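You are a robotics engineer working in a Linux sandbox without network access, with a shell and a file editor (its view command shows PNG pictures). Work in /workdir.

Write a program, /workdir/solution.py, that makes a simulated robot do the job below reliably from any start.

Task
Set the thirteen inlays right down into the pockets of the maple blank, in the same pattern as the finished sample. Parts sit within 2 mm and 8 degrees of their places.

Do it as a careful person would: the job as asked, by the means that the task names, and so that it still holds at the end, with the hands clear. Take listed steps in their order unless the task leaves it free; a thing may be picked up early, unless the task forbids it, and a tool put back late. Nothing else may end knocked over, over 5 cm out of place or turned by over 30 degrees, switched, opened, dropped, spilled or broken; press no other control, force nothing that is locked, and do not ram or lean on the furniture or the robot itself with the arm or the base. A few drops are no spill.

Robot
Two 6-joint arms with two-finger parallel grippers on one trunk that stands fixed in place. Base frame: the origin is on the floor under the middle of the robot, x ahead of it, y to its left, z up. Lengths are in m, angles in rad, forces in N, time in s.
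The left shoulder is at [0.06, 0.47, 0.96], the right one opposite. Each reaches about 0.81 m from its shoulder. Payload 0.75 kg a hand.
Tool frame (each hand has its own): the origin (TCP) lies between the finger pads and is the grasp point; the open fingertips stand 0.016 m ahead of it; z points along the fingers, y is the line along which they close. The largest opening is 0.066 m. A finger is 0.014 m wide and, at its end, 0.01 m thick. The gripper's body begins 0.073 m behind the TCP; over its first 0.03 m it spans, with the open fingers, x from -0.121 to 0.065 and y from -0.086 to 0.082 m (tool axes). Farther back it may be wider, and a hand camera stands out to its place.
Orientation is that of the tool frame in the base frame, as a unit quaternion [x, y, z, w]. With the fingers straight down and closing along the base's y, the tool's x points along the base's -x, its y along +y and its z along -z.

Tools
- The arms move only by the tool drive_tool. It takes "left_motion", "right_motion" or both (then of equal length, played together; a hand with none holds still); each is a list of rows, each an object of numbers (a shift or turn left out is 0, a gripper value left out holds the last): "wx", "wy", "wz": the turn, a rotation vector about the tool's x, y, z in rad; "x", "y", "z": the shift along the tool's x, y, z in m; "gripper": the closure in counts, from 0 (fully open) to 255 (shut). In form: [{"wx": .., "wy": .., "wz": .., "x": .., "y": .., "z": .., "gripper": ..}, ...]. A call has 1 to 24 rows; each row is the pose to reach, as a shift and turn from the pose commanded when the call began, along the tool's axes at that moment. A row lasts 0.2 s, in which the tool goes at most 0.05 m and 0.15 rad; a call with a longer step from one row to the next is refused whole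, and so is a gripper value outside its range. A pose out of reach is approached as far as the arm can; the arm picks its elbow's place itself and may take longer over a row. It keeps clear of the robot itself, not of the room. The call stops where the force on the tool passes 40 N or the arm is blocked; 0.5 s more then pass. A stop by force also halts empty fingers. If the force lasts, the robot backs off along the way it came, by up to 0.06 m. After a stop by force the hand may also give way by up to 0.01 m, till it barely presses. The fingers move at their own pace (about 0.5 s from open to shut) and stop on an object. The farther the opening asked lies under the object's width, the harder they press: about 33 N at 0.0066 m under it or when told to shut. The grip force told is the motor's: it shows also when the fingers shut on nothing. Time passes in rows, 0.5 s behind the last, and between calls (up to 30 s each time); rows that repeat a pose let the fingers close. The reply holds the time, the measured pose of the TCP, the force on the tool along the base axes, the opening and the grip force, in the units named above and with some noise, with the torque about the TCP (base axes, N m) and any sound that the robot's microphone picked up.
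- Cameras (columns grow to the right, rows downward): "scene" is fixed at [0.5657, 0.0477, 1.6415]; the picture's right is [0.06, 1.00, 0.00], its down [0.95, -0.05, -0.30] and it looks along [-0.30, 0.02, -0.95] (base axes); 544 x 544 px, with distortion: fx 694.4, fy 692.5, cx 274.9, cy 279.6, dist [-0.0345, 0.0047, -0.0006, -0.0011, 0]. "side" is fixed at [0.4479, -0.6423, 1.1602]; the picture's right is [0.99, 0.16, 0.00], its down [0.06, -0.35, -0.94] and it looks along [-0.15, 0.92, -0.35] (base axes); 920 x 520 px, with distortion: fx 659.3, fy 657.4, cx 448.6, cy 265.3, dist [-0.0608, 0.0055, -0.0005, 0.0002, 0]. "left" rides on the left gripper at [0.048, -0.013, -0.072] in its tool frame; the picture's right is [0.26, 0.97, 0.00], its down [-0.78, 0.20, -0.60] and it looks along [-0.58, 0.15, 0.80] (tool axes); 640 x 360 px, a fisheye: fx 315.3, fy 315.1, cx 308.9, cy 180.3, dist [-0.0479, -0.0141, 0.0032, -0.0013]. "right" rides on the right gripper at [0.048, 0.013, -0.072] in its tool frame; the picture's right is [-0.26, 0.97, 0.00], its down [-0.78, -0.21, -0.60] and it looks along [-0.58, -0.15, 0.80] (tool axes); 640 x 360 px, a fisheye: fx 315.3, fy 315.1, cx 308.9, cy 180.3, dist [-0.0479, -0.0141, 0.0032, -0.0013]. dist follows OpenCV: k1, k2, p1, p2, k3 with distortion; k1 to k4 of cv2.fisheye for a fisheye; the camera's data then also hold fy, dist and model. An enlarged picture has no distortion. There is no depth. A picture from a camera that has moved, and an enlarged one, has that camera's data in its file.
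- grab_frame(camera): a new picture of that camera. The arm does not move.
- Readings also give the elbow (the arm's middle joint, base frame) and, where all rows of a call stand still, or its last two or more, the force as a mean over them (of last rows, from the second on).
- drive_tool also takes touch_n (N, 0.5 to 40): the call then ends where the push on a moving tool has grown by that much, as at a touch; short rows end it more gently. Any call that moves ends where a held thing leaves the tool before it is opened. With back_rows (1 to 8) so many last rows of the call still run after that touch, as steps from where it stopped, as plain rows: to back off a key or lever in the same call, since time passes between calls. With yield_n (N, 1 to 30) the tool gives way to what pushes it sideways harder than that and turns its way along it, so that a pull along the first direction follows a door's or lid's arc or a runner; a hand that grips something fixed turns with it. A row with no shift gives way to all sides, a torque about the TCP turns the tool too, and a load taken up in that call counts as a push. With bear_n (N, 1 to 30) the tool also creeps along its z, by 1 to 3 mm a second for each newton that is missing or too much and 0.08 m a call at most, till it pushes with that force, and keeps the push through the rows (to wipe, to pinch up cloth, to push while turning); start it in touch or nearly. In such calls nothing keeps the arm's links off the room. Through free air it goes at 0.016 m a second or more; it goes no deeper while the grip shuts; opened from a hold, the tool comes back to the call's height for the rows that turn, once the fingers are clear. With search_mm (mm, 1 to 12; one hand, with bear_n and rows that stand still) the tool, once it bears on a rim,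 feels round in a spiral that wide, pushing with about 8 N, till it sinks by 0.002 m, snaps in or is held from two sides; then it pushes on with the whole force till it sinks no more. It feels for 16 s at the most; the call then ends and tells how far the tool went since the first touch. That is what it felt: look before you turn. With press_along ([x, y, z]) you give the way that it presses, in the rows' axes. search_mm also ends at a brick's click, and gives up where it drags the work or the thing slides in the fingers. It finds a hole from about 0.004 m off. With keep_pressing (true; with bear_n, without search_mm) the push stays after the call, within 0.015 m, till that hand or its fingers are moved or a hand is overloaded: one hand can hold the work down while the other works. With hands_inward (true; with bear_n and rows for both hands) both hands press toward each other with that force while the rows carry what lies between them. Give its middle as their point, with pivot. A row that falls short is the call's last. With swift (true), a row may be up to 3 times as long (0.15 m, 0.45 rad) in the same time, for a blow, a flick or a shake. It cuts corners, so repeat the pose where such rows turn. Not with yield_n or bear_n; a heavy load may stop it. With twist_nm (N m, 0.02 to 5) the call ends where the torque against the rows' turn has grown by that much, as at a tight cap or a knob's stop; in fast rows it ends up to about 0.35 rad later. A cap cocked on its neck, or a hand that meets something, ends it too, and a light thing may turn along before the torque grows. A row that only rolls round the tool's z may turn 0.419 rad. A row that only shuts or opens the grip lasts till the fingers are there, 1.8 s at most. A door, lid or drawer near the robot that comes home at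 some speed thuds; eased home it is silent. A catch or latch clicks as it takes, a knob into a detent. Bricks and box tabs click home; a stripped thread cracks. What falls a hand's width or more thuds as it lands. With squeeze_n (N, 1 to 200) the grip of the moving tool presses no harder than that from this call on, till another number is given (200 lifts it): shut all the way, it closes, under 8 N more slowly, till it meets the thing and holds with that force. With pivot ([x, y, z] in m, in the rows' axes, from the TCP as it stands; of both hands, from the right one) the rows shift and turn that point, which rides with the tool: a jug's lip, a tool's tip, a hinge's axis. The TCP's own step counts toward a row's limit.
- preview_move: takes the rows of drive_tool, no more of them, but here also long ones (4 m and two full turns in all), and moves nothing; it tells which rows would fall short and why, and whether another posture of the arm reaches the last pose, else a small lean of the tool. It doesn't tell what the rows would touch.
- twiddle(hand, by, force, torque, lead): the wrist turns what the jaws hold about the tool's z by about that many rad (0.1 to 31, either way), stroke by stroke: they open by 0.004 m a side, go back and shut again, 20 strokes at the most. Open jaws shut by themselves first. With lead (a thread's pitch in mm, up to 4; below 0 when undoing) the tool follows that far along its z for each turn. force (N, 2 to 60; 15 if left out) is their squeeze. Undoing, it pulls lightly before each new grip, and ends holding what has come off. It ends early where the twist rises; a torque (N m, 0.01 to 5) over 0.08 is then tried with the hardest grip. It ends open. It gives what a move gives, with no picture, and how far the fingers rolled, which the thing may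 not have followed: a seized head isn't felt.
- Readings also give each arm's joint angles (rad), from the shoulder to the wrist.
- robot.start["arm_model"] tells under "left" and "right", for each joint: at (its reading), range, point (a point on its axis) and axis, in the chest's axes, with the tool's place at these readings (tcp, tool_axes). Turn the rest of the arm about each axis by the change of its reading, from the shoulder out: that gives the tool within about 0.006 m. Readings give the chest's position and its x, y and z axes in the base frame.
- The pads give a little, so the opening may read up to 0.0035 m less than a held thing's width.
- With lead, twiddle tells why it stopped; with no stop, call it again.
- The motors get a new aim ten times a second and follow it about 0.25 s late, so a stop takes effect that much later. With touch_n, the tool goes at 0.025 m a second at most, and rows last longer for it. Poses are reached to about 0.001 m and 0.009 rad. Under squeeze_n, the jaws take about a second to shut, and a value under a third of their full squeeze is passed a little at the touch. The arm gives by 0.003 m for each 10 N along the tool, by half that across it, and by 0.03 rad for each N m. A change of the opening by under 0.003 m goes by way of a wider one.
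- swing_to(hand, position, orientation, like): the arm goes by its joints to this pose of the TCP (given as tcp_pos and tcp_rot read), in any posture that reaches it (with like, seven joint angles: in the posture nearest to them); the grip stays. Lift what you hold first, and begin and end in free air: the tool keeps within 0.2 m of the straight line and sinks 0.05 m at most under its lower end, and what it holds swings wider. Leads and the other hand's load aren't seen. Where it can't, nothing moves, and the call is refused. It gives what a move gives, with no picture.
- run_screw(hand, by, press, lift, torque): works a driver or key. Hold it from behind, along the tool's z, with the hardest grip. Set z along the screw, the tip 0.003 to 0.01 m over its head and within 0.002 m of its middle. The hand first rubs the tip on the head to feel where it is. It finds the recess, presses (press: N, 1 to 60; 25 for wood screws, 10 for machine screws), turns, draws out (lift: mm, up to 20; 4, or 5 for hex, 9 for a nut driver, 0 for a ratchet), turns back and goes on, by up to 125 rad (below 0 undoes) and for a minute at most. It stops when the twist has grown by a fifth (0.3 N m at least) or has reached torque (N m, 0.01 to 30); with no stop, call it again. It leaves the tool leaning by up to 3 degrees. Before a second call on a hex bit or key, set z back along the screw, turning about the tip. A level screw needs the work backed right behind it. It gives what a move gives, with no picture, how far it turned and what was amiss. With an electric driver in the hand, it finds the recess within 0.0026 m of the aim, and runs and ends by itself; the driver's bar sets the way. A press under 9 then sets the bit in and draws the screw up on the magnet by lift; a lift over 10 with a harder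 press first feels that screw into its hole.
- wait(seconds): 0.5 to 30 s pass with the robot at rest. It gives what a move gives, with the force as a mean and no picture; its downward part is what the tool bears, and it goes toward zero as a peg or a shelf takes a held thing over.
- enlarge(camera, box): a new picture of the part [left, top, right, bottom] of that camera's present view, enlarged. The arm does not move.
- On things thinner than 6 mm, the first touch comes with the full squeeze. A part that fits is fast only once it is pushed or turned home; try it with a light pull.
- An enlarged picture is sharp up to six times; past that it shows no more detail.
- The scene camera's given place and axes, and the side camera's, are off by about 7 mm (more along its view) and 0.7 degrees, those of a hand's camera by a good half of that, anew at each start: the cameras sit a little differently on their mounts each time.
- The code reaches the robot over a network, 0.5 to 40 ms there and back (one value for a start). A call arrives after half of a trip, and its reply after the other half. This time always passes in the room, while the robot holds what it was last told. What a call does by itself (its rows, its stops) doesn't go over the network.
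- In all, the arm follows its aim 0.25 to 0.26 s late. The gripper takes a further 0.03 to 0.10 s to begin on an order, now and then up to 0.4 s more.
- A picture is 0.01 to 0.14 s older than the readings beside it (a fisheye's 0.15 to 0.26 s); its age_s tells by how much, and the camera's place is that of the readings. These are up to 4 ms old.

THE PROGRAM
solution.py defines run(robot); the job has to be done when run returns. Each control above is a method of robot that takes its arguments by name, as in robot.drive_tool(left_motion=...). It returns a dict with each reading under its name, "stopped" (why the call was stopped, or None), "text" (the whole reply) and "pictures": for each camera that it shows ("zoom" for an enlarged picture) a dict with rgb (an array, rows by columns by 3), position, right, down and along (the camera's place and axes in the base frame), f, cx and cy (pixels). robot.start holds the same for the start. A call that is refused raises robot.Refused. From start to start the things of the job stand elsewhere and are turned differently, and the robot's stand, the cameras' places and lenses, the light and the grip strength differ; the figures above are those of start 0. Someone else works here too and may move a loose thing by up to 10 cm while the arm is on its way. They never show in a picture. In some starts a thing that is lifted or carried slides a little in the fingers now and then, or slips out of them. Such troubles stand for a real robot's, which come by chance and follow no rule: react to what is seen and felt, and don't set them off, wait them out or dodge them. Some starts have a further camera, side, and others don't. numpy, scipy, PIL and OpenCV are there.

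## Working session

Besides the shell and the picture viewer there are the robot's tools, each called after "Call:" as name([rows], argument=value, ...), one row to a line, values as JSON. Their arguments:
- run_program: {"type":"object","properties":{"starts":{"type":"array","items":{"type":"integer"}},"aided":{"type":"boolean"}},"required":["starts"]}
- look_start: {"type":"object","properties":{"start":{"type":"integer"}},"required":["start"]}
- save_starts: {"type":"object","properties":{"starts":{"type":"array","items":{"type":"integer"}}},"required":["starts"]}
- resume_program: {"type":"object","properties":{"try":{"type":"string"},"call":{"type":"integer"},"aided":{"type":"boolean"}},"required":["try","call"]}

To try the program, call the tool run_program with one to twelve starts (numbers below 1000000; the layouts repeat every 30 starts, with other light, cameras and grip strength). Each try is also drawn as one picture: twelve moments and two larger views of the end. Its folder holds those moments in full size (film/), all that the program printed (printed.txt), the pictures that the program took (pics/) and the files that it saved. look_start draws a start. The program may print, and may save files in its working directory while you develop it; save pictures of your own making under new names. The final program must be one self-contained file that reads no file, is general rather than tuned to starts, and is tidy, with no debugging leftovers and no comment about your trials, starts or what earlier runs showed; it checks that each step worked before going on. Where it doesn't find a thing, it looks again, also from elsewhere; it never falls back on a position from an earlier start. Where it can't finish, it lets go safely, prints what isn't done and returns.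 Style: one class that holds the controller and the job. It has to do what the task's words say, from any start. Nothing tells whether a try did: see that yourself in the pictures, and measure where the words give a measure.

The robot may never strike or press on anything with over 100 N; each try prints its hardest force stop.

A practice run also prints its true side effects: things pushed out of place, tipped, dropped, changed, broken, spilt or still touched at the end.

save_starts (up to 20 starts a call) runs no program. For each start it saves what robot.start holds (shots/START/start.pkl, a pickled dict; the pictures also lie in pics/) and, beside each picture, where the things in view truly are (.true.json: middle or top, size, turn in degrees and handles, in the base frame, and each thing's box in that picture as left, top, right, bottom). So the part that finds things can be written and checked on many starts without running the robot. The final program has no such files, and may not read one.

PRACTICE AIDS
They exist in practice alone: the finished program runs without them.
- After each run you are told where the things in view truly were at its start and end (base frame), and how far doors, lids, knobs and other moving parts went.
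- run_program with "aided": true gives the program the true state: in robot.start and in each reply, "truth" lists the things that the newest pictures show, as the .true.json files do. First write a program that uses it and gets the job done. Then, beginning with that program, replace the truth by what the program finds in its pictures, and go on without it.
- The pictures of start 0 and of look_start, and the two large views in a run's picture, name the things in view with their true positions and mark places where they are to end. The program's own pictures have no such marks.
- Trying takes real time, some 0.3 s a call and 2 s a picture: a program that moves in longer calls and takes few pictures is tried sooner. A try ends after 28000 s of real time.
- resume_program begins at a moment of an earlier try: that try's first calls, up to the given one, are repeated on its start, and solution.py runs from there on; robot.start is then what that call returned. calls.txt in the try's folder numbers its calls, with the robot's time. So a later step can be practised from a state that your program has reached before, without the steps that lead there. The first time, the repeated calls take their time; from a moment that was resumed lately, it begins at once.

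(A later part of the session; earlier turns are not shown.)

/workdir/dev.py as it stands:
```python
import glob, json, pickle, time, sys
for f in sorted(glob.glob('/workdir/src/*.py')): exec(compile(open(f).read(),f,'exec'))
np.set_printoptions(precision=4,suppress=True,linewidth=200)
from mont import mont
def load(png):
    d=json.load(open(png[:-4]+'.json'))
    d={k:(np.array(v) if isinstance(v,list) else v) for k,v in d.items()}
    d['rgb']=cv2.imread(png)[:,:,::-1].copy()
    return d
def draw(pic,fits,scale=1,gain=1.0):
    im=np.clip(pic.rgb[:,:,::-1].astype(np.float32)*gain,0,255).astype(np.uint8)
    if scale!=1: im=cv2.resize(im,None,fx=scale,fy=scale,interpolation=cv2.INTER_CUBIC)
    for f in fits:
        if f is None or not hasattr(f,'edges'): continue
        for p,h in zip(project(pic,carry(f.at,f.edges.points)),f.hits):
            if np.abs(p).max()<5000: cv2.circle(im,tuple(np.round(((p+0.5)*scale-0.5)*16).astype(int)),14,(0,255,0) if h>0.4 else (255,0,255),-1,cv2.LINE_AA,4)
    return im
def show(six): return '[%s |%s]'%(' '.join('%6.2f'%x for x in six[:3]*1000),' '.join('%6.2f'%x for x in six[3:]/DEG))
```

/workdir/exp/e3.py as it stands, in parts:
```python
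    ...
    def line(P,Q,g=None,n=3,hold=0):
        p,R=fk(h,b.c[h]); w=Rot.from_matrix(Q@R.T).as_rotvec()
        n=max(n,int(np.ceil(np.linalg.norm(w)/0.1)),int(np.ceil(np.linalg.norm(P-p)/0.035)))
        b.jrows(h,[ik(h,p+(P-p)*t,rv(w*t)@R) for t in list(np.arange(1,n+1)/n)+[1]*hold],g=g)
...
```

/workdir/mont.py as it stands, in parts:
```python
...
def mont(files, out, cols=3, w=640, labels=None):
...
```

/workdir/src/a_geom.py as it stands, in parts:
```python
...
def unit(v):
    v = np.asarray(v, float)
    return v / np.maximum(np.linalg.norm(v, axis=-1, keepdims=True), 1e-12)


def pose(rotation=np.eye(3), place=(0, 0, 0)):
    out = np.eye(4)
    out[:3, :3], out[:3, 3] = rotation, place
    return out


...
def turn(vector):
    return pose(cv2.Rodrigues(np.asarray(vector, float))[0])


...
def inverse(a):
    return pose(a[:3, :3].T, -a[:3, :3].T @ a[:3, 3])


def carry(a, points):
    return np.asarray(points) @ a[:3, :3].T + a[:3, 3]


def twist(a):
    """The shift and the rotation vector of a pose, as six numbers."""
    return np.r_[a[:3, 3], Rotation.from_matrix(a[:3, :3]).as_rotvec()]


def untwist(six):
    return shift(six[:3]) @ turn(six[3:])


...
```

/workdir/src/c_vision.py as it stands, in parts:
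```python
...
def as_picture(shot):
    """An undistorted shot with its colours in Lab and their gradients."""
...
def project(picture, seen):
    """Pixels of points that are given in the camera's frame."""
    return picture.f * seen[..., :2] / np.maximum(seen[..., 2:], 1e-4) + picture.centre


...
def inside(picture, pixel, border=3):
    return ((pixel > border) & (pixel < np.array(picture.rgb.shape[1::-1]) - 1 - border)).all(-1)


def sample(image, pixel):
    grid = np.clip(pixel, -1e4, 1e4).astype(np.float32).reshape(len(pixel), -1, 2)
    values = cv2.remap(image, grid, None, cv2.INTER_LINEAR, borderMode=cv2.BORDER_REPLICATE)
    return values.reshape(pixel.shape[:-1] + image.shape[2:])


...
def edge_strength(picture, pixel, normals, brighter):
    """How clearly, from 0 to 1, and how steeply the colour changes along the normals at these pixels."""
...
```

View /workdir/start0/pics/000_scene.png

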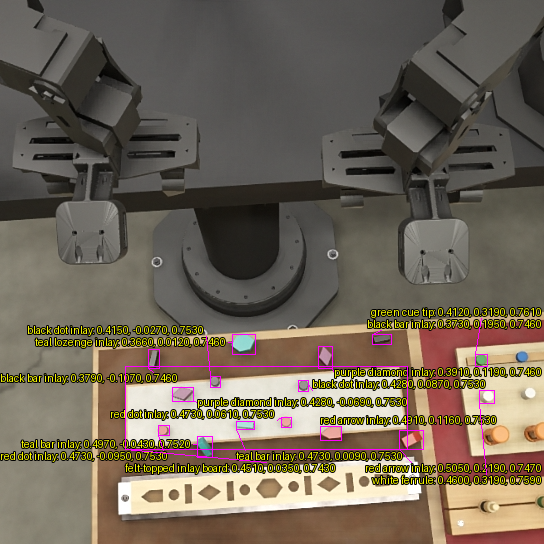

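```bash
cd /workdir && cat exp/e3.py t1.py t2.py mont.py; ls runs/006_start0 runs/006_start0/pics pics shots/0 shots/0/pics; cat shots/0/pics/*scene*.true.json | head -c 3000
```

```text
def run(robot):
    b=J(robot); h='left'
    def E(tag): print(tag,((q6(b.st,h)-b.c[h])*1000).round(0),b.err(h,*fk(h,b.c[h]))[0])
    def line(P,Q,g=None,n=3,hold=0):
        p,R=fk(h,b.c[h]); w=Rot.from_matrix(Q@R.T).as_rotvec()
        n=max(n,int(np.ceil(np.linalg.norm(w)/0.1)),int(np.ceil(np.linalg.norm(P-p)/0.035)))
        b.jrows(h,[ik(h,p+(P-p)*t,rv(w*t)@R) for t in list(np.arange(1,n+1)/n)+[1]*hold],g=g)
    b.jswing('right',ik('right',np.array([0.25,-0.40,1.0]),toolR(0,0,False)))
    Q=toolR(0,0.3,False); P=np.array([0.45,0.14,0.90])
    b.jswing(h,ik(h,P,Q)); E('swing')
    line(P-[0,0,0.09],Q); E('down')
    b.zoom(h,[130,0,490,360]); b.zoom(h,[170,40,430,240])
    for g in (100,210,255):
        line(P-[0,0,0.09],Q,g=g,n=1,hold=2); E('g%d %.4f'%(g,b.st[h+'_opening']))
        b.zoom(h,[130,0,490,360]); b.zoom(h,[250,70,370,190])
    b.zoom('side',[420,200,620,380])
    line(P,Q); E('up')
    b.jswing(h,ik(h,P+[0,0.03,0],Q)); E('swing')
    b.jswing(h,ik(h,P,Q)); E('swing')
    line(P,Q,g=0,n=1,hold=2); E('open')
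    line(P-[0,0,0.09],Q); E('down')
    line(P,Q); E('up')
    # lying arrow, close
    Q=toolR(0.3,0.2,False); P=np.array([0.515,0.222,0.79])
    line(P+[0,0,0.1],Q); line(P,Q); E('arrow'); b.zoom(h,[250,40,370,160])
    line(P+[0,0,0.1],Q)
    # blank from many postures
    for (y,az,tilt,z,up) in [(0.16,0,0.3,0.85,0),(0.16,-1.4,0.3,0.85,0),(0.16,-0.6,0.7,0.84,0),(0.16,0.6,0.6,0.85,0),(0.06,0,0.7,0.84,0),(0.06,-0.7,0.45,0.86,0),(0.06,-1.3,0.7,0.85,0),(0.0,-0.7,0.7,0.85,0),(0.13,-0.6,0.4,0.90,0),(0.13,-0.2,0.5,0.83,0)]:
        Q=toolR(az,tilt,up); cam=Q@np.array([-0.048+0.008,0.013,0.088]); cam/=np.linalg.norm(cam)
        P=np.array([0.553,y,0.788])-cam*(z-0.788)/-cam[2]-Q[:,2]*0.016
        if ik(h,P,Q) is None: print('no',y,az); continue
        line(P,Q); E('cal'); b.zoom(h,[190,0,430,200])
    b.save()
from dev import *
exec(open('exp/base.py').read().replace('def unit','def unit_').replace('UP=','UPA=').replace('@UP','@UPA').replace('(UP','(UPA').replace(',UP[',',UPA['))
B0=shift(0.553,0.035,0.788)
ALL=joined(POCKET_EDGES+[BLANK_EDGES])
def locate(pic):
    im=contrast(pic,pic.f*0.008/0.13,pic.lab[...,0]<22)
    at0=pic.at; best=(-1,)
    for a in itertools.product(np.arange(-6,7,2)*DEG,repeat=3):
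        pic.at=moved(at0,np.r_[0,0,0,a])
        s,fr=match_blank(pic,im,B0,(0.03,0.03))
        if s>best[0]: best=(s,inverse(pic.at)@fr)
    pic.at=at0
    fit=fit_pose(pic,best[1],lambda T:ALL,spread(0.03,0.1),[4*MM,3*MM,2*MM,1*MM,0.5*MM])
    return best[0],fit
ims=[];data=[]
for run in ['004_start0','006_start0','006_start30','006_start60']:
    L=pickle.load(open(f'runs/{run}/log.pkl','rb'))
    Z=[]
    for t,r in L:
        if t[0]!='zoom': last=r
        elif t[1]=='left': Z.append((last,r))
    for r,p in (Z if run[2]=='4' else Z[-10:]):
        pic=as_picture(p); s,fit=locate(pic)
        cam=B0@inverse(fit.at)
        print(run,'%.2f %.2f'%(s,fit.support),show(gap(pic.at,cam)),q6(r,'left'))
        data.append((run,q6(r,'left'),cam,pic.at,fit,p))
        ims.append(draw(pic,[fit]))
pickle.dump(data,open('cal1.pkl','wb'))
mont(ims[:6]+ims[16:22],'pics/a.png',4,480)
from dev import *
data=pickle.load(open('cal1.pkl','rb'))
B0=shift(0.553,0.035,0.788)
ALL=joined(POCKET_EDGES+[BLANK_EDGES])
acc={}
for run,q,cam,at,fit,p in data:
    if fit.support<0.4: continue
    pic=as_picture(p); t=time.time()
    f2=fit_pose(pic,fit.at,lambda T:ALL,spread(0.03,0.1),[0.5*MM]*3)
    C=np.linalg.inv(f2.information); 
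    if run[-2:]!='60': print(run,show(gap(at,B0@inverse(fit.at))),show(gap(at,B0@inverse(f2.at))),(np.sqrt(np.diag(C))[3:]/DEG).round(2),'%.2f %.2f'%(f2.support,time.time()-t),pic.f)
    e=f2.edges; ok=f2.hits>0.5
    for P,o,b,m in zip(e.points[ok],e.outward[ok],e.brighter[ok],f2.misses[ok]):
        k=int(np.argmin([abs(P[1]-a[1,3]) - np.abs(OUTLINES[s][:,1]).max() for s,a in POCKETS])) if b else -1
        ang=int(np.round(np.arctan2(o[1],o[0])/DEG/(90 if k<0 or POCKETS[k][0]=='dot' else 1))*(90 if k<0 or POCKETS[k][0]=='dot' else 1))%360
        acc.setdefault(k,{}).setdefault(ang,[]).append(m)
for k in sorted(acc): print(k,POCKETS[k][0],{a:round(float(np.mean(v))*1000,2) for a,v in sorted(acc[k].items())})
import cv2, numpy as np, sys
def mont(files, out, cols=3, w=640, labels=None):
    ims=[]
    for k,f in enumerate(files):
        im=cv2.imread(f) if isinstance(f,str) else f
        s=w/im.shape[1]
        im=cv2.resize(im,(w,int(round(im.shape[0]*s))),interpolation=cv2.INTER_AREA if s<1 else cv2.INTER_CUBIC)
        lab=labels[k] if labels else (f.split('/')[-1] if isinstance(f,str) else '')
        cv2.putText(im,lab,(4,14),0,0.5,(0,255,255),1,cv2.LINE_AA)
        ims.append(im)
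    rows=[]
    for i in range(0,len(ims),cols):
        r=ims[i:i+cols]; h=max(x.shape[0] for x in r)
        r=[np.pad(x,((0,h-x.shape[0]),(0,0),(0,0))) for x in r]
        while len(r)<cols: r.append(np.zeros((h,w,3),np.uint8))
        rows.append(np.hstack(r))
    cv2.imwrite(out,np.vstack(rows))
if __name__=='__main__':
    mont(sys.argv[4:],sys.argv[1],int(sys.argv[2]),int(sys.argv[3]))
pics:
a.png
m0.png
m1.png
m2.png

runs/006_start0:
calls.txt
film
film.png
log.pkl
pics
printed.txt
solution.py

runs/006_start0/pics:
000_left.json
000_left.png
000_right.json
000_right.png
000_scene.json
000_scene.png
000_side.json
000_side.png
005_zoom.json
005_zoom.png
006_zoom.json
006_zoom.png
008_zoom.json
008_zoom.png
009_zoom.json
009_zoom.png
011_zoom.json
011_zoom.png
012_zoom.json
012_zoom.png
014_zoom.json
014_zoom.png
015_zoom.json
015_zoom.png
016_zoom.json
016_zoom.png
027_zoom.json
027_zoom.png
031_zoom.json
031_zoom.png
033_zoom.json
033_zoom.png
036_zoom.json
036_zoom.png
038_zoom.json
038_zoom.png
040_zoom.json
040_zoom.png
042_zoom.json
042_zoom.png
045_zoom.json
045_zoom.png
047_zoom.json
047_zoom.png
049_zoom.json
049_zoom.png
052_zoom.json
052_zoom.png

shots/0:
pics
start.pkl

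shots/0/pics:
000_left.json
000_left.png
000_left.true.json
000_right.json
000_right.png
000_right.true.json
000_scene.json
000_scene.png
000_scene.true.json
000_side.json
000_side.png
000_side.true.json
{"time_s": 0.0, "things": [{"name": "red arrow inlay", "centre": [0.491, 0.116, 0.753], "size": [0.026, 0.014, 0.013], "yaw": -89.0, "tilt": 0, "foot_top_z": [0.747, 0.76], "box": [320, 426, 341, 440]}, {"name": "black dot inlay", "centre": [0.428, 0.087, 0.753], "size": [0.012, 0.012, 0.013], "yaw": 86.0, "tilt": 0, "foot_top_z": [0.747, 0.76], "box": [298, 380, 308, 391]}, {"name": "teal bar inlay", "centre": [0.497, -0.043, 0.752], "size": [0.008, 0.022, 0.013], "yaw": 112.0, "tilt": 37, "foot_top_z": [0.739, 0.764], "box": [197, 436, 212, 457]}, {"name": "purple diamond inlay", "centre": [0.428, -0.069, 0.753], "size": [0.028, 0.018, 0.013], "yaw": 100.0, "tilt": 0, "foot_top_z": [0.747, 0.76], "box": [172, 387, 193, 401]}, {"name": "black bar inlay", "centre": [0.373, 0.195, 0.746], "size": [0.008, 0.022, 0.013], "yaw": 6.0, "tilt": 0, "foot_top_z": [0.74, 0.753], "box": [372, 334, 391, 344]}, {"name": "red dot inlay", "centre": [0.473, 0.061, 0.753], "size": [0.012, 0.012, 0.013], "yaw": 91.0, "tilt": 0, "foot_top_z": [0.747, 0.76], "box": [281, 417, 291, 427]}, {"name": "teal lozenge inlay", "centre": [0.366, 0.012, 0.746], "size": [0.032, 0.022, 0.013], "yaw": -81.0, "tilt": 0, "foot_top_z": [0.74, 0.753], "box": [232, 334, 255, 354]}, {"name": "red dot inlay", "centre": [0.473, -0.095, 0.753], "size": [0.012, 0.012, 0.013], "yaw": 82.0, "tilt": 0, "foot_top_z": [0.747, 0.76], "box": [158, 425, 169, 435]}, {"name": "black bar inlay", "centre": [0.379, -0.107, 0.746], "size": [0.008, 0.022, 0.013], "yaw": 77.0, "tilt": 0, "foot_top_z": [0.74, 0.753], "box": [148,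 349, 159, 368]}, {"name": "purple diamond inlay", "centre": [0.391, 0.119, 0.746], "size": [0.028, 0.018, 0.013], "yaw": -174.0, "tilt": 0, "foot_top_z": [0.74, 0.753], "box": [318, 346, 332, 368]}, {"name": "teal bar inlay", "centre": [0.473, 0.009, 0.753], "size": [0.008, 0.022, 0.013], "yaw": -10.0, "tilt": 0, "foot_top_z": [0.747, 0.76], "box": [236, 421, 254, 429]}, {"name": "black dot inlay", "centre": [0.415, -0.027, 0.753], "size": [0.012, 0.012, 0.013], "yaw": 159.0, "tilt": 0, "foot_top_z": [0.747, 0.76], "box": [210, 376, 220, 387]}, {"name": "red arrow inlay", "centre": [0.505, 0.219, 0.747], "size": [0.026, 0.014, 0.013], "yaw": 112.0, "tilt": 90, "foot_top_z": [0.74, 0.754], "box": [399, 430, 423, 449]}, {"name": "green cue tip", "centre": [0.412, 0.319, 0.761], "size": [0.014, 0.014, 0.008], "yaw": -90.0, "tilt": 0, "foot_top_z": [0.757, 0.765], "box": [475, 354, 487, 366]}, {"name": "white ferrule", "centre": [0.46, 0.319, 0.759], "size": [0.013, 0.013, 0.019], "yaw": -90.0, "tilt": 0, "foot_top_z": [0.75, 0.769], "box": [479, 390, 494, 403]}, {"name": "felt-topped inlay board", "centre": [0.451, 0.035, 0.743], "size": [0.36, 0.082, 0.007], "yaw": -90.0, "tilt": 0, "foot_top_z": [0.74, 0.747], "box": [125, 366, 407, 449]}]}
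```

```bash
cd /workdir && python3 mont.py pics/a.png 4 480 runs/006_start0/pics/0{05,08,11,14,06,09,12,15}_zoom.png runs/006_start30/pics/0{05,08,11,14}_zoom.png runs/006_start60/pics/0{05,08,11,14}_zoom.png
```

```text
(no output)
```

View /workdir/pics/a.png

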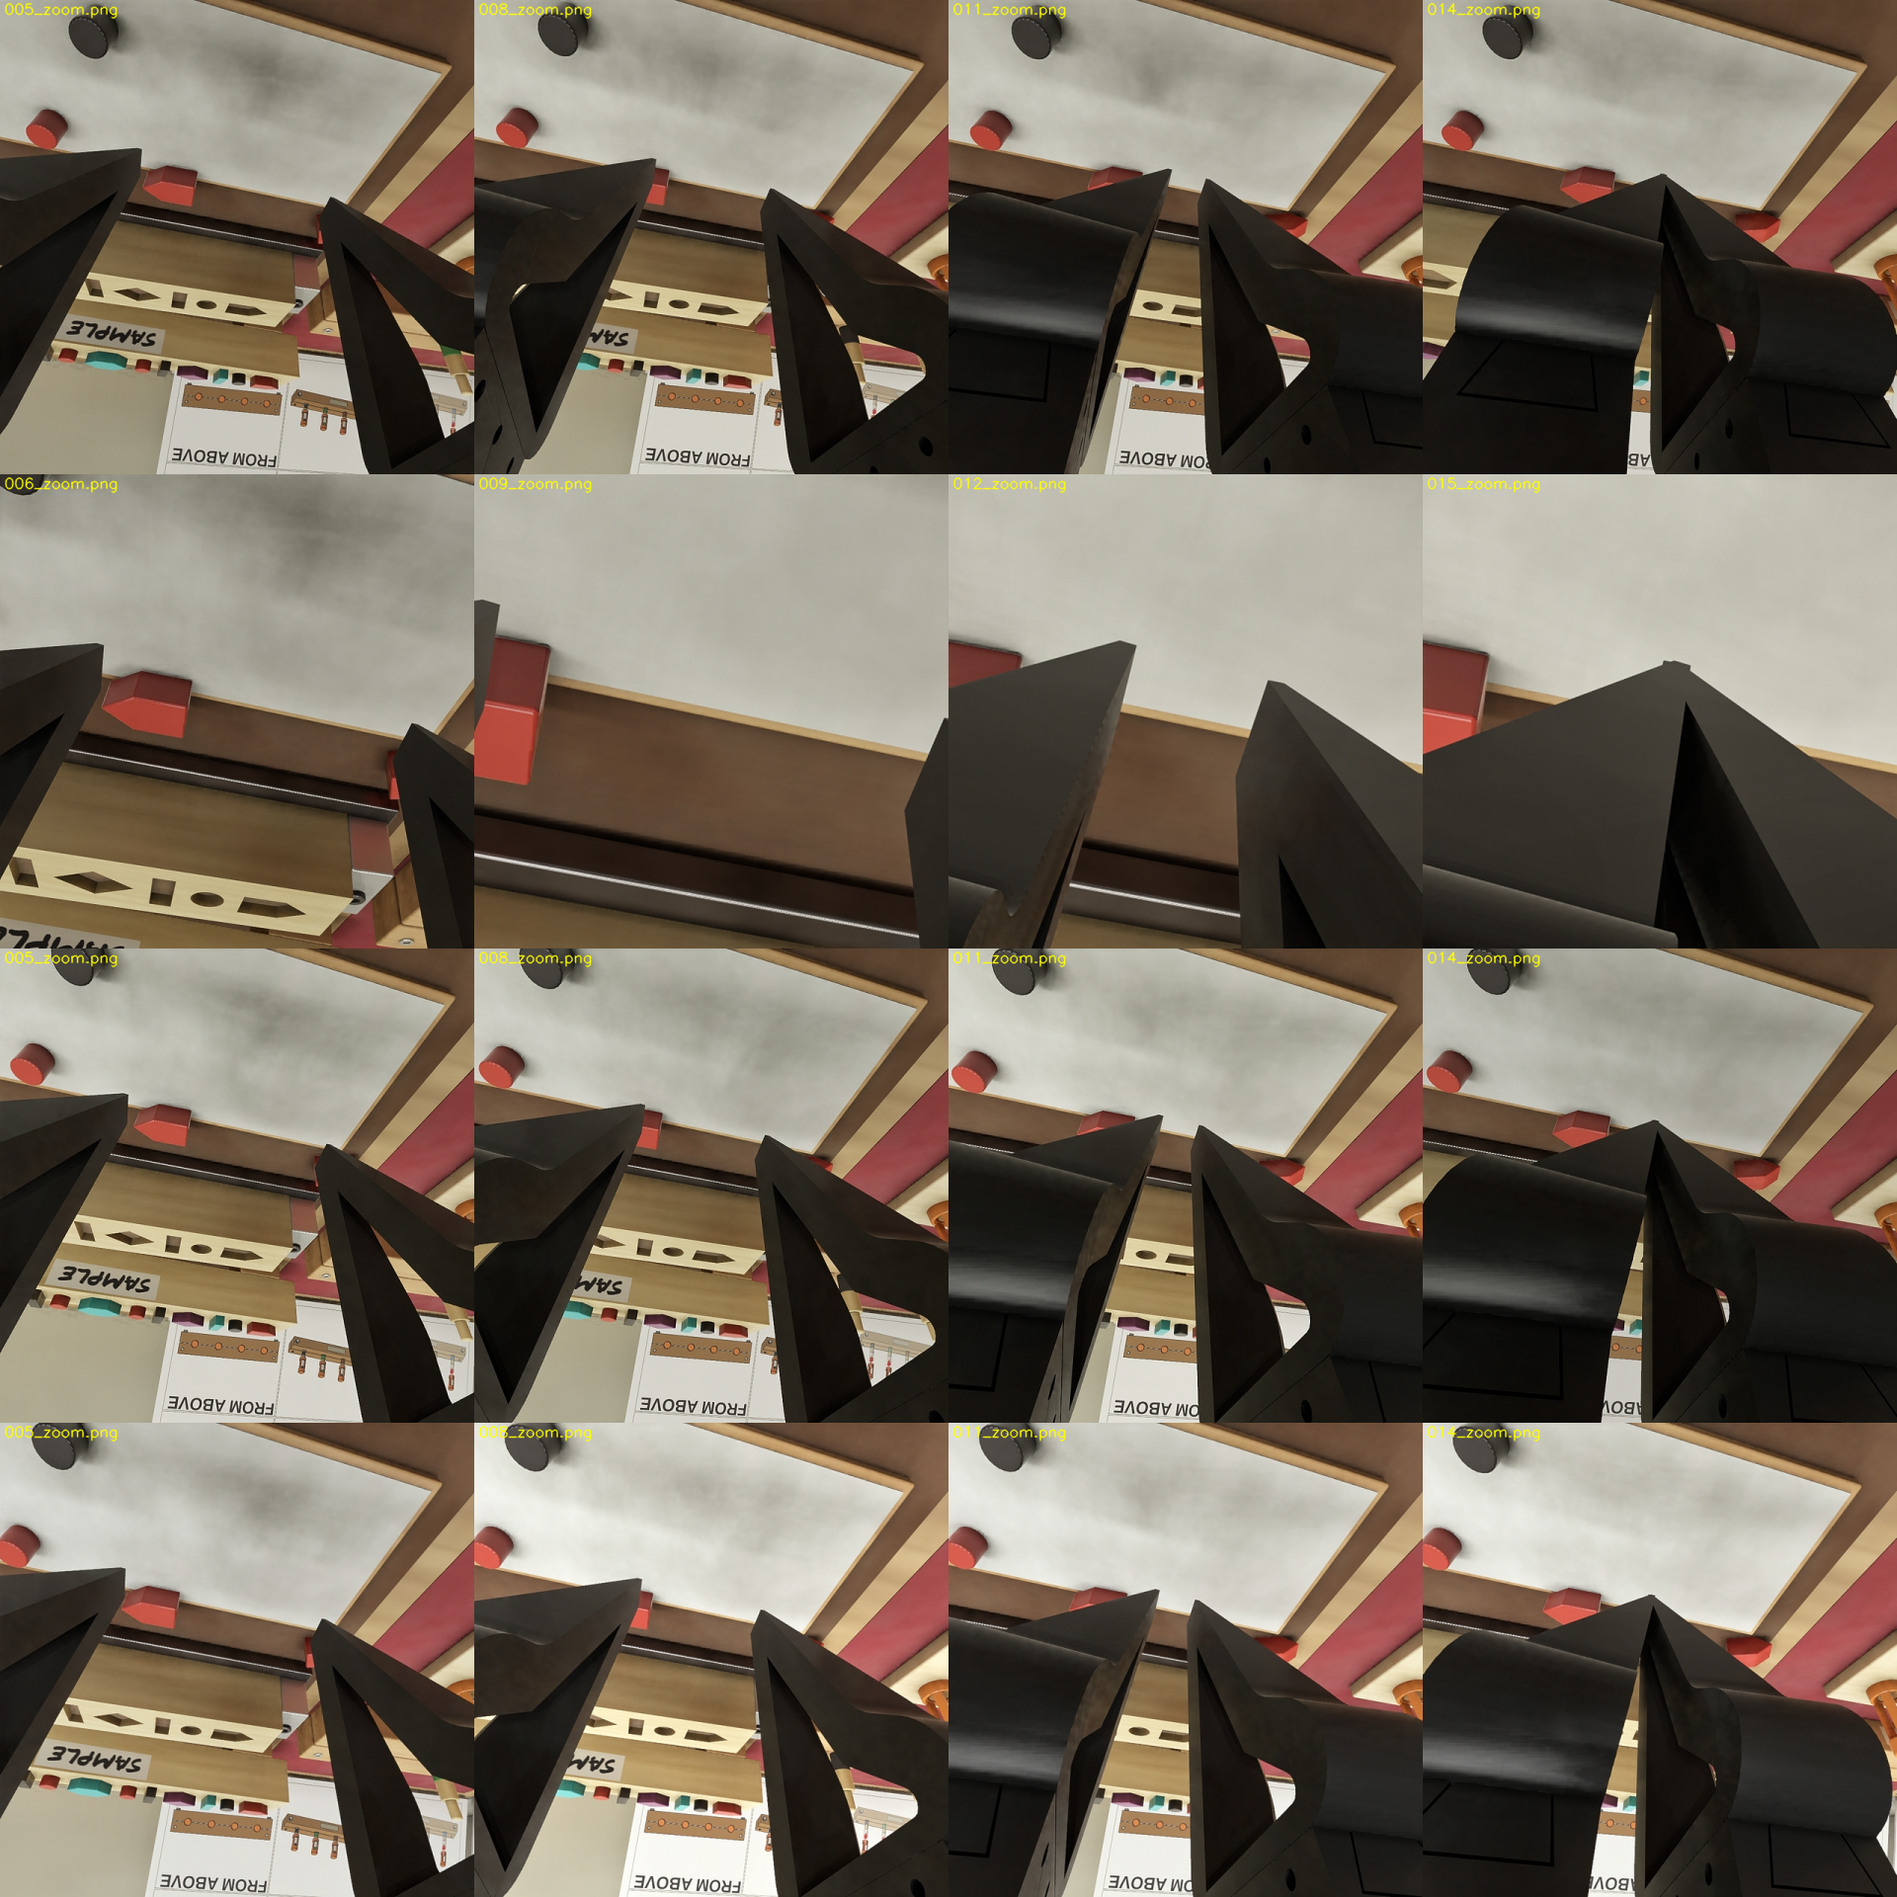

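```bash
cd /workdir && cat > t3.py <<'EOF'
from dev import *
from scipy.optimize import least_squares
right=unit([0.256,0.967,0]); along=unit([-0.577,0.153,0.802]); 
data=[]
for k,run in enumerate(['006_start0','006_start30','006_start60']):
    L=pickle.load(open(f'runs/{run}/log.pkl','rb')); n=0
    for t,r in L:
        if t[0]!='zoom': last=r
        elif n<8:
            n+=1; pic=as_picture(r)
            tool=pose(Rotation.from_quat(last['left_tcp_rot']).as_matrix(),last['left_tcp_pos'])
            if k==0: print(n,last['left_opening'],pic.f,pic.centre,show(twist(inverse(tool)@pic.at)))
            data.append((k,last['left_opening'],pic,inverse(tool)@pic.at))
M=np.mean([twist(d[3]) for d in data],0); print(show(M)); print(untwist(M))
d=json.load(open('shots/0/pics/000_left.json')); print(d)
EOF
python3 t3.py
```

```text
1 0.0659 403.3 [316.5 320.1] [ 47.50 -14.26 -70.09 |-31.12 -24.02  72.36]
2 0.0659 659.5 [345.  425.3] [ 47.50 -14.26 -70.09 |-31.12 -24.02  72.36]
3 0.04 403.3 [316.5 320.1] [ 47.52 -14.37 -70.02 |-31.15 -23.95  72.50]
4 0.04 1577.7 [313.  589.3] [ 47.52 -14.37 -70.02 |-31.16 -23.95  72.50]
5 0.0118 403.3 [316.5 320.1] [ 46.82 -12.81 -72.83 |-31.10 -24.08  72.45]
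6 0.0118 1577.7 [313.  589.3] [ 46.82 -12.81 -72.83 |-31.10 -24.08  72.45]
7 0.0 403.3 [316.5 320.1] [ 47.11 -14.32 -70.99 |-31.26 -23.91  72.38]
8 0.0 1577.7 [313.  589.3] [ 47.11 -14.32 -70.99 |-31.26 -23.91  72.38]
[ 48.32 -13.12 -72.38 |-31.14 -23.96  72.44]
[[ 0.256  -0.7759 -0.5765  0.0483]
 [ 0.9667  0.2055  0.1527 -0.0131]
 [-0.     -0.5964  0.8027 -0.0724]
 [ 0.      0.      0.      1.    ]]
{'position': [0.2621, 0.1597, 1.1309], 'right': [-0.2546, 0.9669, 0.0186], 'down': [0.7845, 0.1953, 0.5886], 'along': [0.5654, 0.1645, -0.8082], 'f': 315.3, 'cx': 308.9, 'cy': 180.3, 'fy': 315.1, 'dist': [-0.0479, -0.0141, 0.0032, -0.0013], 'model': 'fisheye', 'age_s': 0.158}
```

```bash
cd /workdir && cat >> t3.py <<'EOF'
M0=pose(untwist(M)[:3,:3],[0.048,-0.013,-0.072-0.016])
L=18*MM
names='a g0 t0 g1 t1 an af bn bf'.split()
P0=np.array([4.8,-0.6,1.7,-0.3,9,7.5,7.5,7.5,7.5])*MM
def corners(P,w,s):
    a,g0,t0,g1,t1,an,af,bn,bf=P; h=w/2
    low=np.array([[a,h+g0,0],[a,h+g0+t0,0],[-a,h+g0+t0,0],[-a,h+g0,0]])
    high=np.array([[an,h+g1,-L],[bn,h+g1+t1,-L],[-bf,h+g1+t1,-L],[-af,h+g1,-L]])
    return low*[1,s,1],high*[1,s,1]
def cam(X,k): return untwist(np.r_[X[9+6*k:12+6*k],0,0,0])@M0@turn(X[12+6*k:15+6*k])
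def segs(X,k,w,pic):
    out=[]
    for s in (-1,1):
        lo,hi=corners(X[:9],w,s); C=np.vstack([lo,hi]); px=project(pic,carry(inverse(cam(X,k)),C))
        h=cv2.convexHull(px.astype(np.float32),returnPoints=False).ravel()
        for i,j in zip(h,np.roll(h,-1)):
            if i<4 or j<4: out.append((s,i,j))
    return out
X=np.r_[P0,np.zeros(18)]
# coarse start from the hand-read tip corners
seed={0:([191,201],[448,266]),1:([172,196],[442,265]),2:([169,197],[435,266])}
def r0(X6,k):
    Y=X.copy(); Y[9+6*k:12+6*k]=X6; pic=data[8*k][2]
    a=project(pic,carry(inverse(cam(Y,k)),np.array([corners(P0,0.0659,s)[0][3] for s in (-1,1)])))
    return (a-np.array(seed[k])).ravel()
for k in range(3): X[9+6*k:12+6*k]=least_squares(r0,np.zeros(3),args=(k,),x_scale=1e-3).x
print(X[9:]*1000)
for reach in (1.2,0.8,0.5,0.3,0.3):
    obs=[]
    for k,w,pic,_ in data:
        if w<0.005: continue
        for s,i,j in segs(X,k,w,pic):
            C=np.vstack(corners(X[:9],w,s)); px=project(pic,carry(inverse(cam(X,k)),C))
            n=unit((px[j]-px[i])[::-1]*[1,-1]); n*=np.sign(n@(px[i]-px.mean(0)))
            cnt=int(np.linalg.norm(C[i]-C[j])/(0.4*MM)); t=(np.arange(cnt)+0.5)/cnt
            pts=px[i]+t[:,None]*(px[j]-px[i]); pts=pts[inside(pic,pts,10)]
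            if len(pts)==0: continue
            W=max(3,int(reach*MM*pic.f/0.1)); off=np.arange(-W,W+1,0.25)
            Ls=np.log(sample(pic.lab,pts[:,None]+off[None,:,None]*n)[...,0]+15)
            clear,steep=edge_strength(pic,pts[:,None]+off[None,:,None]*n,np.tile(n,(len(pts),1)),np.ones(len(pts)))
            b=steep.argmax(1); ok=(b>0)&(b<len(off)-1)&(steep.max(1)>1.5)
            if ok.any(): obs.append((k,w,pic,s,i,j,(pts+off[b][:,None]*n)[ok]))
    def res(X):
        out=[]
        for k,w,pic,s,i,j,pts in obs:
            C=np.vstack(corners(X[:9],w,s)); px=project(pic,carry(inverse(cam(X,k)),C[[i,j]]))
            n=unit((px[1]-px[0])[::-1]*[1,-1]); out.append((pts-px[0])@n/pic.f*100/0.1)
        pr=np.r_[(X[:9]-P0)/0.002,(X[9:].reshape(3,6)/[.004,.004,.004,.002,.002,.002]).ravel()]
        return np.r_[np.concatenate(out),pr]
    r=least_squares(res,X,x_scale=1e-3,loss='soft_l1'); X=r.x
    print(dict(zip(names,(X[:9]*1000).round(2))),np.median(np.abs(r.fun))*0.1); print([show(v) for v in X[9:].reshape(3,6)])
ims=[]
for k,w,pic,_ in data[:8]+data[8:16:2]:
    im=np.clip(pic.rgb[:,:,::-1]*1.5,0,255).astype(np.uint8).copy()
    for s in (-1,1):
        px=project(pic,carry(inverse(cam(X,k)),np.vstack(corners(X[:9],w,s))))
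        for i in range(4):
            for a,b in ((i,(i+1)%4),(i,i+4),(i+4,(i+1)%4+4)): cv2.line(im,tuple((px[a]*16).astype(int)),tuple((px[b]*16).astype(int)),(0,255,0),1,cv2.LINE_AA,4)
    ims.append(im)
mont([ims[i] for i in (0,1,2,4,5,7)],'pics/a.png',3,640)
EOF
python3 t3.py | tail -12
```

```text
{'position': [0.2621, 0.1597, 1.1309], 'right': [-0.2546, 0.9669, 0.0186], 'down': [0.7845, 0.1953, 0.5886], 'along': [0.5654, 0.1645, -0.8082], 'f': 315.3, 'cx': 308.9, 'cy': 180.3, 'fy': 315.1, 'dist': [-0.0479, -0.0141, 0.0032, -0.0013], 'model': 'fisheye', 'age_s': 0.158}
[-12.9717   0.0616  -2.8875   0.       0.       0.     -14.5386   3.4256   0.7222   0.       0.       0.     -13.4485   4.4142  -0.5385   0.       0.       0.    ]
{'a': np.float64(7.31), 'g0': np.float64(-0.3), 't0': np.float64(2.12), 'g1': np.float64(-2.19), 't1': np.float64(9.16), 'an': np.float64(7.5), 'af': np.float64(40.26), 'bn': np.float64(10.19), 'bf': np.float64(7.5)} 0.062040842192227885
['[-10.19   0.49  -3.66 |  0.04  -0.08  -0.69]', '[-11.33   3.40   0.17 | -0.00  -0.03  -0.02]', '[-10.78   4.47  -0.86 |  0.00  -0.03  -0.12]']
{'a': np.float64(1.44), 'g0': np.float64(-0.1), 't0': np.float64(0.91), 'g1': np.float64(-1.43), 't1': np.float64(-3.89), 'an': np.float64(7.5), 'af': np.float64(33.94), 'bn': np.float64(14.13), 'bf': np.float64(7.5)} 0.09518841937809848
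['[ -2.39   0.46  -5.47 | -0.04  -0.23  -0.01]', '[ -4.06   3.56  -1.89 |  0.02  -0.15   0.03]', '[ -2.77   4.49  -2.56 | -0.03  -0.07   0.02]']
{'a': np.float64(2.34), 'g0': np.float64(0.52), 't0': np.float64(-0.74), 'g1': np.float64(0.1), 't1': np.float64(-5.3), 'an': np.float64(40.05), 'af': np.float64(40.51), 'bn': np.float64(13.95), 'bf': np.float64(-3.26)} 0.10873363566556876
['[ -1.00   2.29  -6.13 | -0.03  -1.04   0.35]', '[ -3.69   4.00  -1.27 | -0.05  -0.02   0.41]', '[ -3.47   3.82  -1.82 |  0.02   0.83   0.17]']
{'a': np.float64(4.13), 'g0': np.float64(-0.62), 't0': np.float64(3.08), 'g1': np.float64(-1.94), 't1': np.float64(9.0), 'an': np.float64(25.49), 'af': np.float64(17.5), 'bn': np.float64(7.5), 'bf': np.float64(7.5)} 0.12511238317889004
['[ -1.53   2.59  -5.96 |  0.01  -0.07  -0.03]', '[ -3.46   5.80  -2.60 |  0.08  -0.11   0.02]', '[ -1.44   6.48  -2.85 | -0.14   0.17   0.01]']
{'a': np.float64(4.97), 'g0': np.float64(-1.55), 't0': np.float64(1.7), 'g1': np.float64(-2.05), 't1': np.float64(9.0), 'an': np.float64(13.58), 'af': np.float64(15.82), 'bn': np.float64(7.5), 'bf': np.float64(7.5)} 0.1719562907532595
['[ -3.05   2.59  -4.04 | -0.00  -0.10  -0.06]', '[ -4.35   5.57  -0.73 |  0.02  -0.03   0.04]', '[ -3.04   6.88  -0.81 |  0.03   0.01  -0.97]']
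```

View /workdir/pics/a.png

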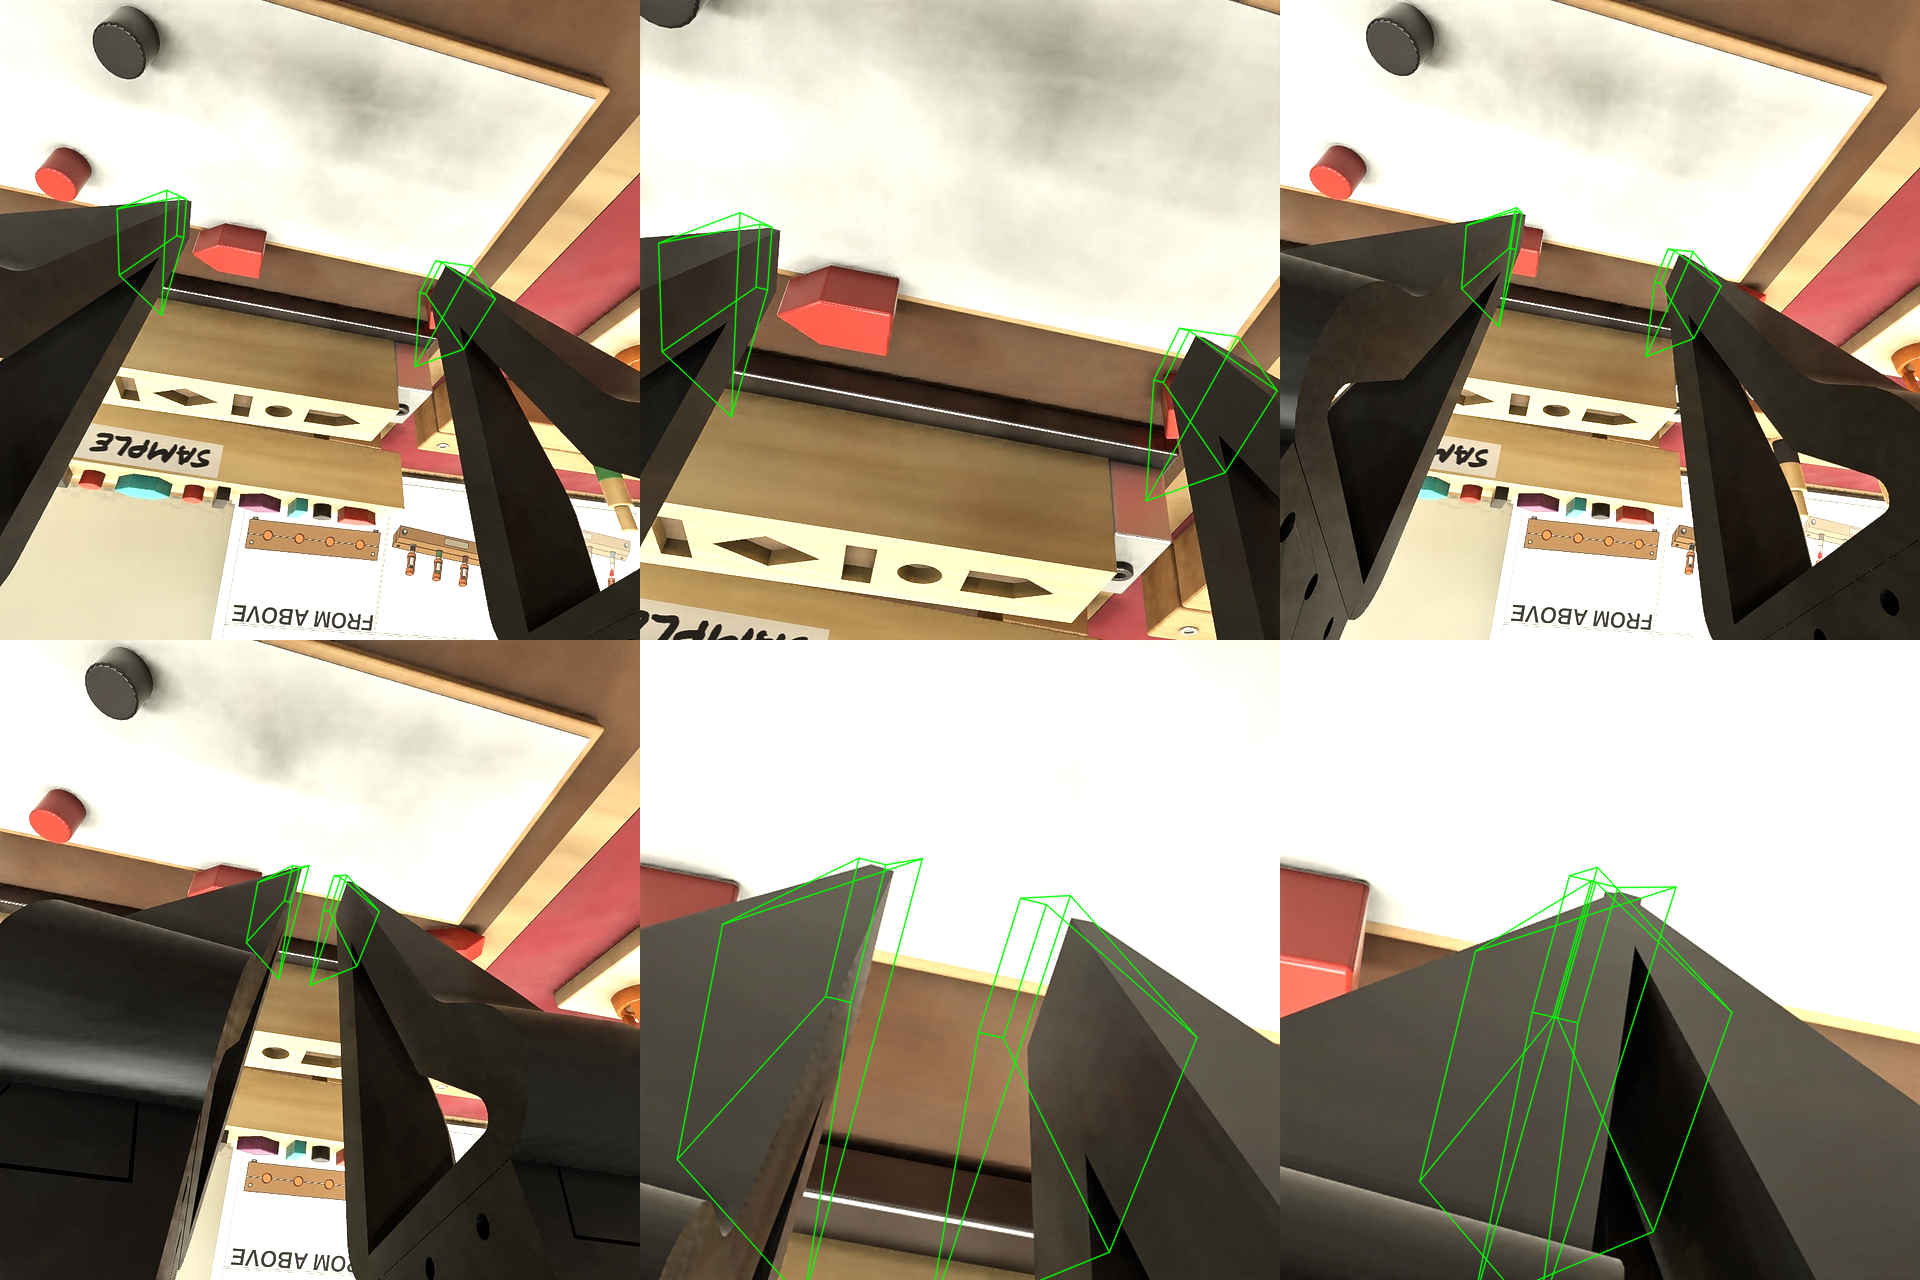

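```bash
cd /workdir && python3 - <<'EOF'
s=open('t3.py').read()
a=s.index("def segs"); b=s.index("for reach in")
s=s[:a]+'''def segs(X,k,w,pic):
    # corners: 0 near inner,1 near outer,2 far outer,3 far inner, +4 upper
    out=[]
    for s in (-1,1):
        out+=[(s,2,3),(s,2,6)]
        if s==1 or w>0.035: out+=[(s,0,3),(s,0,4)]
    return out
X=np.r_[P0,np.zeros(18)]
pts=[(0,-1,3,191,201),(0,-1,0,190,229),(0,1,3,446,266),(0,1,0,427,294),(1,-1,3,139.5,231),(1,-1,0,137.5,277),(1,1,3,556,337),(1,1,0,526,383),
 (5,-1,3,253,231),(5,-1,2,231,225),(5,1,3,431,279),(5,1,2,453,283),(5,1,0,388,408),(8,-1,3,172,196),(8,1,3,442,265),(16,-1,3,169,197),(16,1,3,435,266)]
lines=[(0,-1,0,4,0,586),(0,-1,2,6,0,212),(0,1,0,4,490,620),(0,1,2,6,640,388),(5,-1,2,6,0,286),(5,1,2,6,640,404),(5,1,0,4,401,640)]
def PX(X,n,s):
    k,w,pic,_=data[n]; return project(pic,carry(inverse(cam(X,k)),np.vstack(corners(X[:9],w,s))))
def r0(X):
    o=[(PX(X,n,s)[i]-[u,v])/data[n][2].f*1000/2 for n,s,i,u,v in pts]
    for n,s,i,j,u,v in lines:
        p=PX(X,n,s); o.append([unit((p[j]-p[i])[::-1]*[1,-1])@(np.array([u,v])-p[i])/data[n][2].f*100])
    return np.r_[np.concatenate(o),(X[:9]-P0)/0.004,(X[9:].reshape(3,6)/[.004,.004,.004,.002,.002,.002]).ravel()]
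r=least_squares(r0,X,x_scale=1e-3); X=r.x; print(X*1000,r.fun.round(1))
'''+s[b:]
s=s.replace("(1.2,0.8,0.5,0.3,0.3)","(0.6,0.4,0.3)").replace("(X[:9]*1000).round(2)","(X[:9]*1000).round(2).tolist()").replace("*1.5,0,255","*1.0,0,255")
open('t3.py','w').write(s)
EOF
python3 t3.py | tail -10
```

```text
{'position': [0.2621, 0.1597, 1.1309], 'right': [-0.2546, 0.9669, 0.0186], 'down': [0.7845, 0.1953, 0.5886], 'along': [0.5654, 0.1645, -0.8082], 'f': 315.3, 'cx': 308.9, 'cy': 180.3, 'fy': 315.1, 'dist': [-0.0479, -0.0141, 0.0032, -0.0013], 'model': 'fisheye', 'age_s': 0.158}
[ -4.3893   0.0798   1.4654   1.4668  13.6735 -10.074    7.5      7.5     -5.6015  -2.2393   0.1305  -6.5347   0.7049   1.7438 -10.464   -4.4792   3.1934  -1.2487   0.0373   0.4324  -1.5525  -3.4354
   4.211   -2.3877   0.1249   0.6458  -2.3249] [ 0.6 -0.7 -1.9  5.4 -2.6 -0.4  3.4 -1.7  0.8 -1.  -1.4  4.9 -2.  -0.5  3.2 -2.  -0.2  0.3 -0.3  0.4 -0.1 -0.3 -0.3  0.2  1.  -5.  -0.2  1.1  0.3 -1.1 -0.4  1.6  0.5 -1.7 -0.4 -0.9 -0.7 -0.4  0.7
  0.6  0.3 -2.3  0.2 -0.1  0.4  1.2 -4.4  0.   0.  -3.3 -0.6  0.  -1.6  0.4  0.9 -5.2 -1.1  0.8 -0.3  0.   0.2 -0.8 -0.9  1.1 -0.6  0.1  0.3 -1.2]
{'a': -4.96, 'g0': -0.07, 't0': 1.68, 'g1': 1.56, 't1': 8.19, 'an': -11.11, 'af': 7.5, 'bn': 7.5, 'bf': -8.47} 0.049091036888193856
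['[ -1.95   0.67  -5.88 |  0.09  -0.26  -0.36]', '[ -3.75   3.10  -1.98 | -0.01   0.09   0.02]', '[ -2.49   3.91  -2.57 | -0.34   0.23  -0.29]']
{'a': -5.01, 'g0': -0.06, 't0': 1.64, 'g1': 1.53, 't1': 8.13, 'an': -11.04, 'af': 7.5, 'bn': 7.5, 'bf': -8.55} 0.04786913702902525
['[ -1.82   0.72  -5.84 |  0.04  -0.30  -0.36]', '[ -3.74   3.12  -2.06 |  0.03   0.09   0.02]', '[ -2.36   4.06  -2.54 | -0.38   0.14  -0.33]']
{'a': -5.01, 'g0': -0.07, 't0': 1.64, 'g1': 1.56, 't1': 8.14, 'an': -11.09, 'af': 7.5, 'bn': 7.5, 'bf': -8.54} 0.05867451266047818
['[ -1.81   0.73  -5.82 |  0.03  -0.31  -0.36]', '[ -3.77   3.10  -2.05 |  0.04   0.11   0.02]', '[ -2.34   4.05  -2.49 | -0.40   0.15  -0.34]']
```

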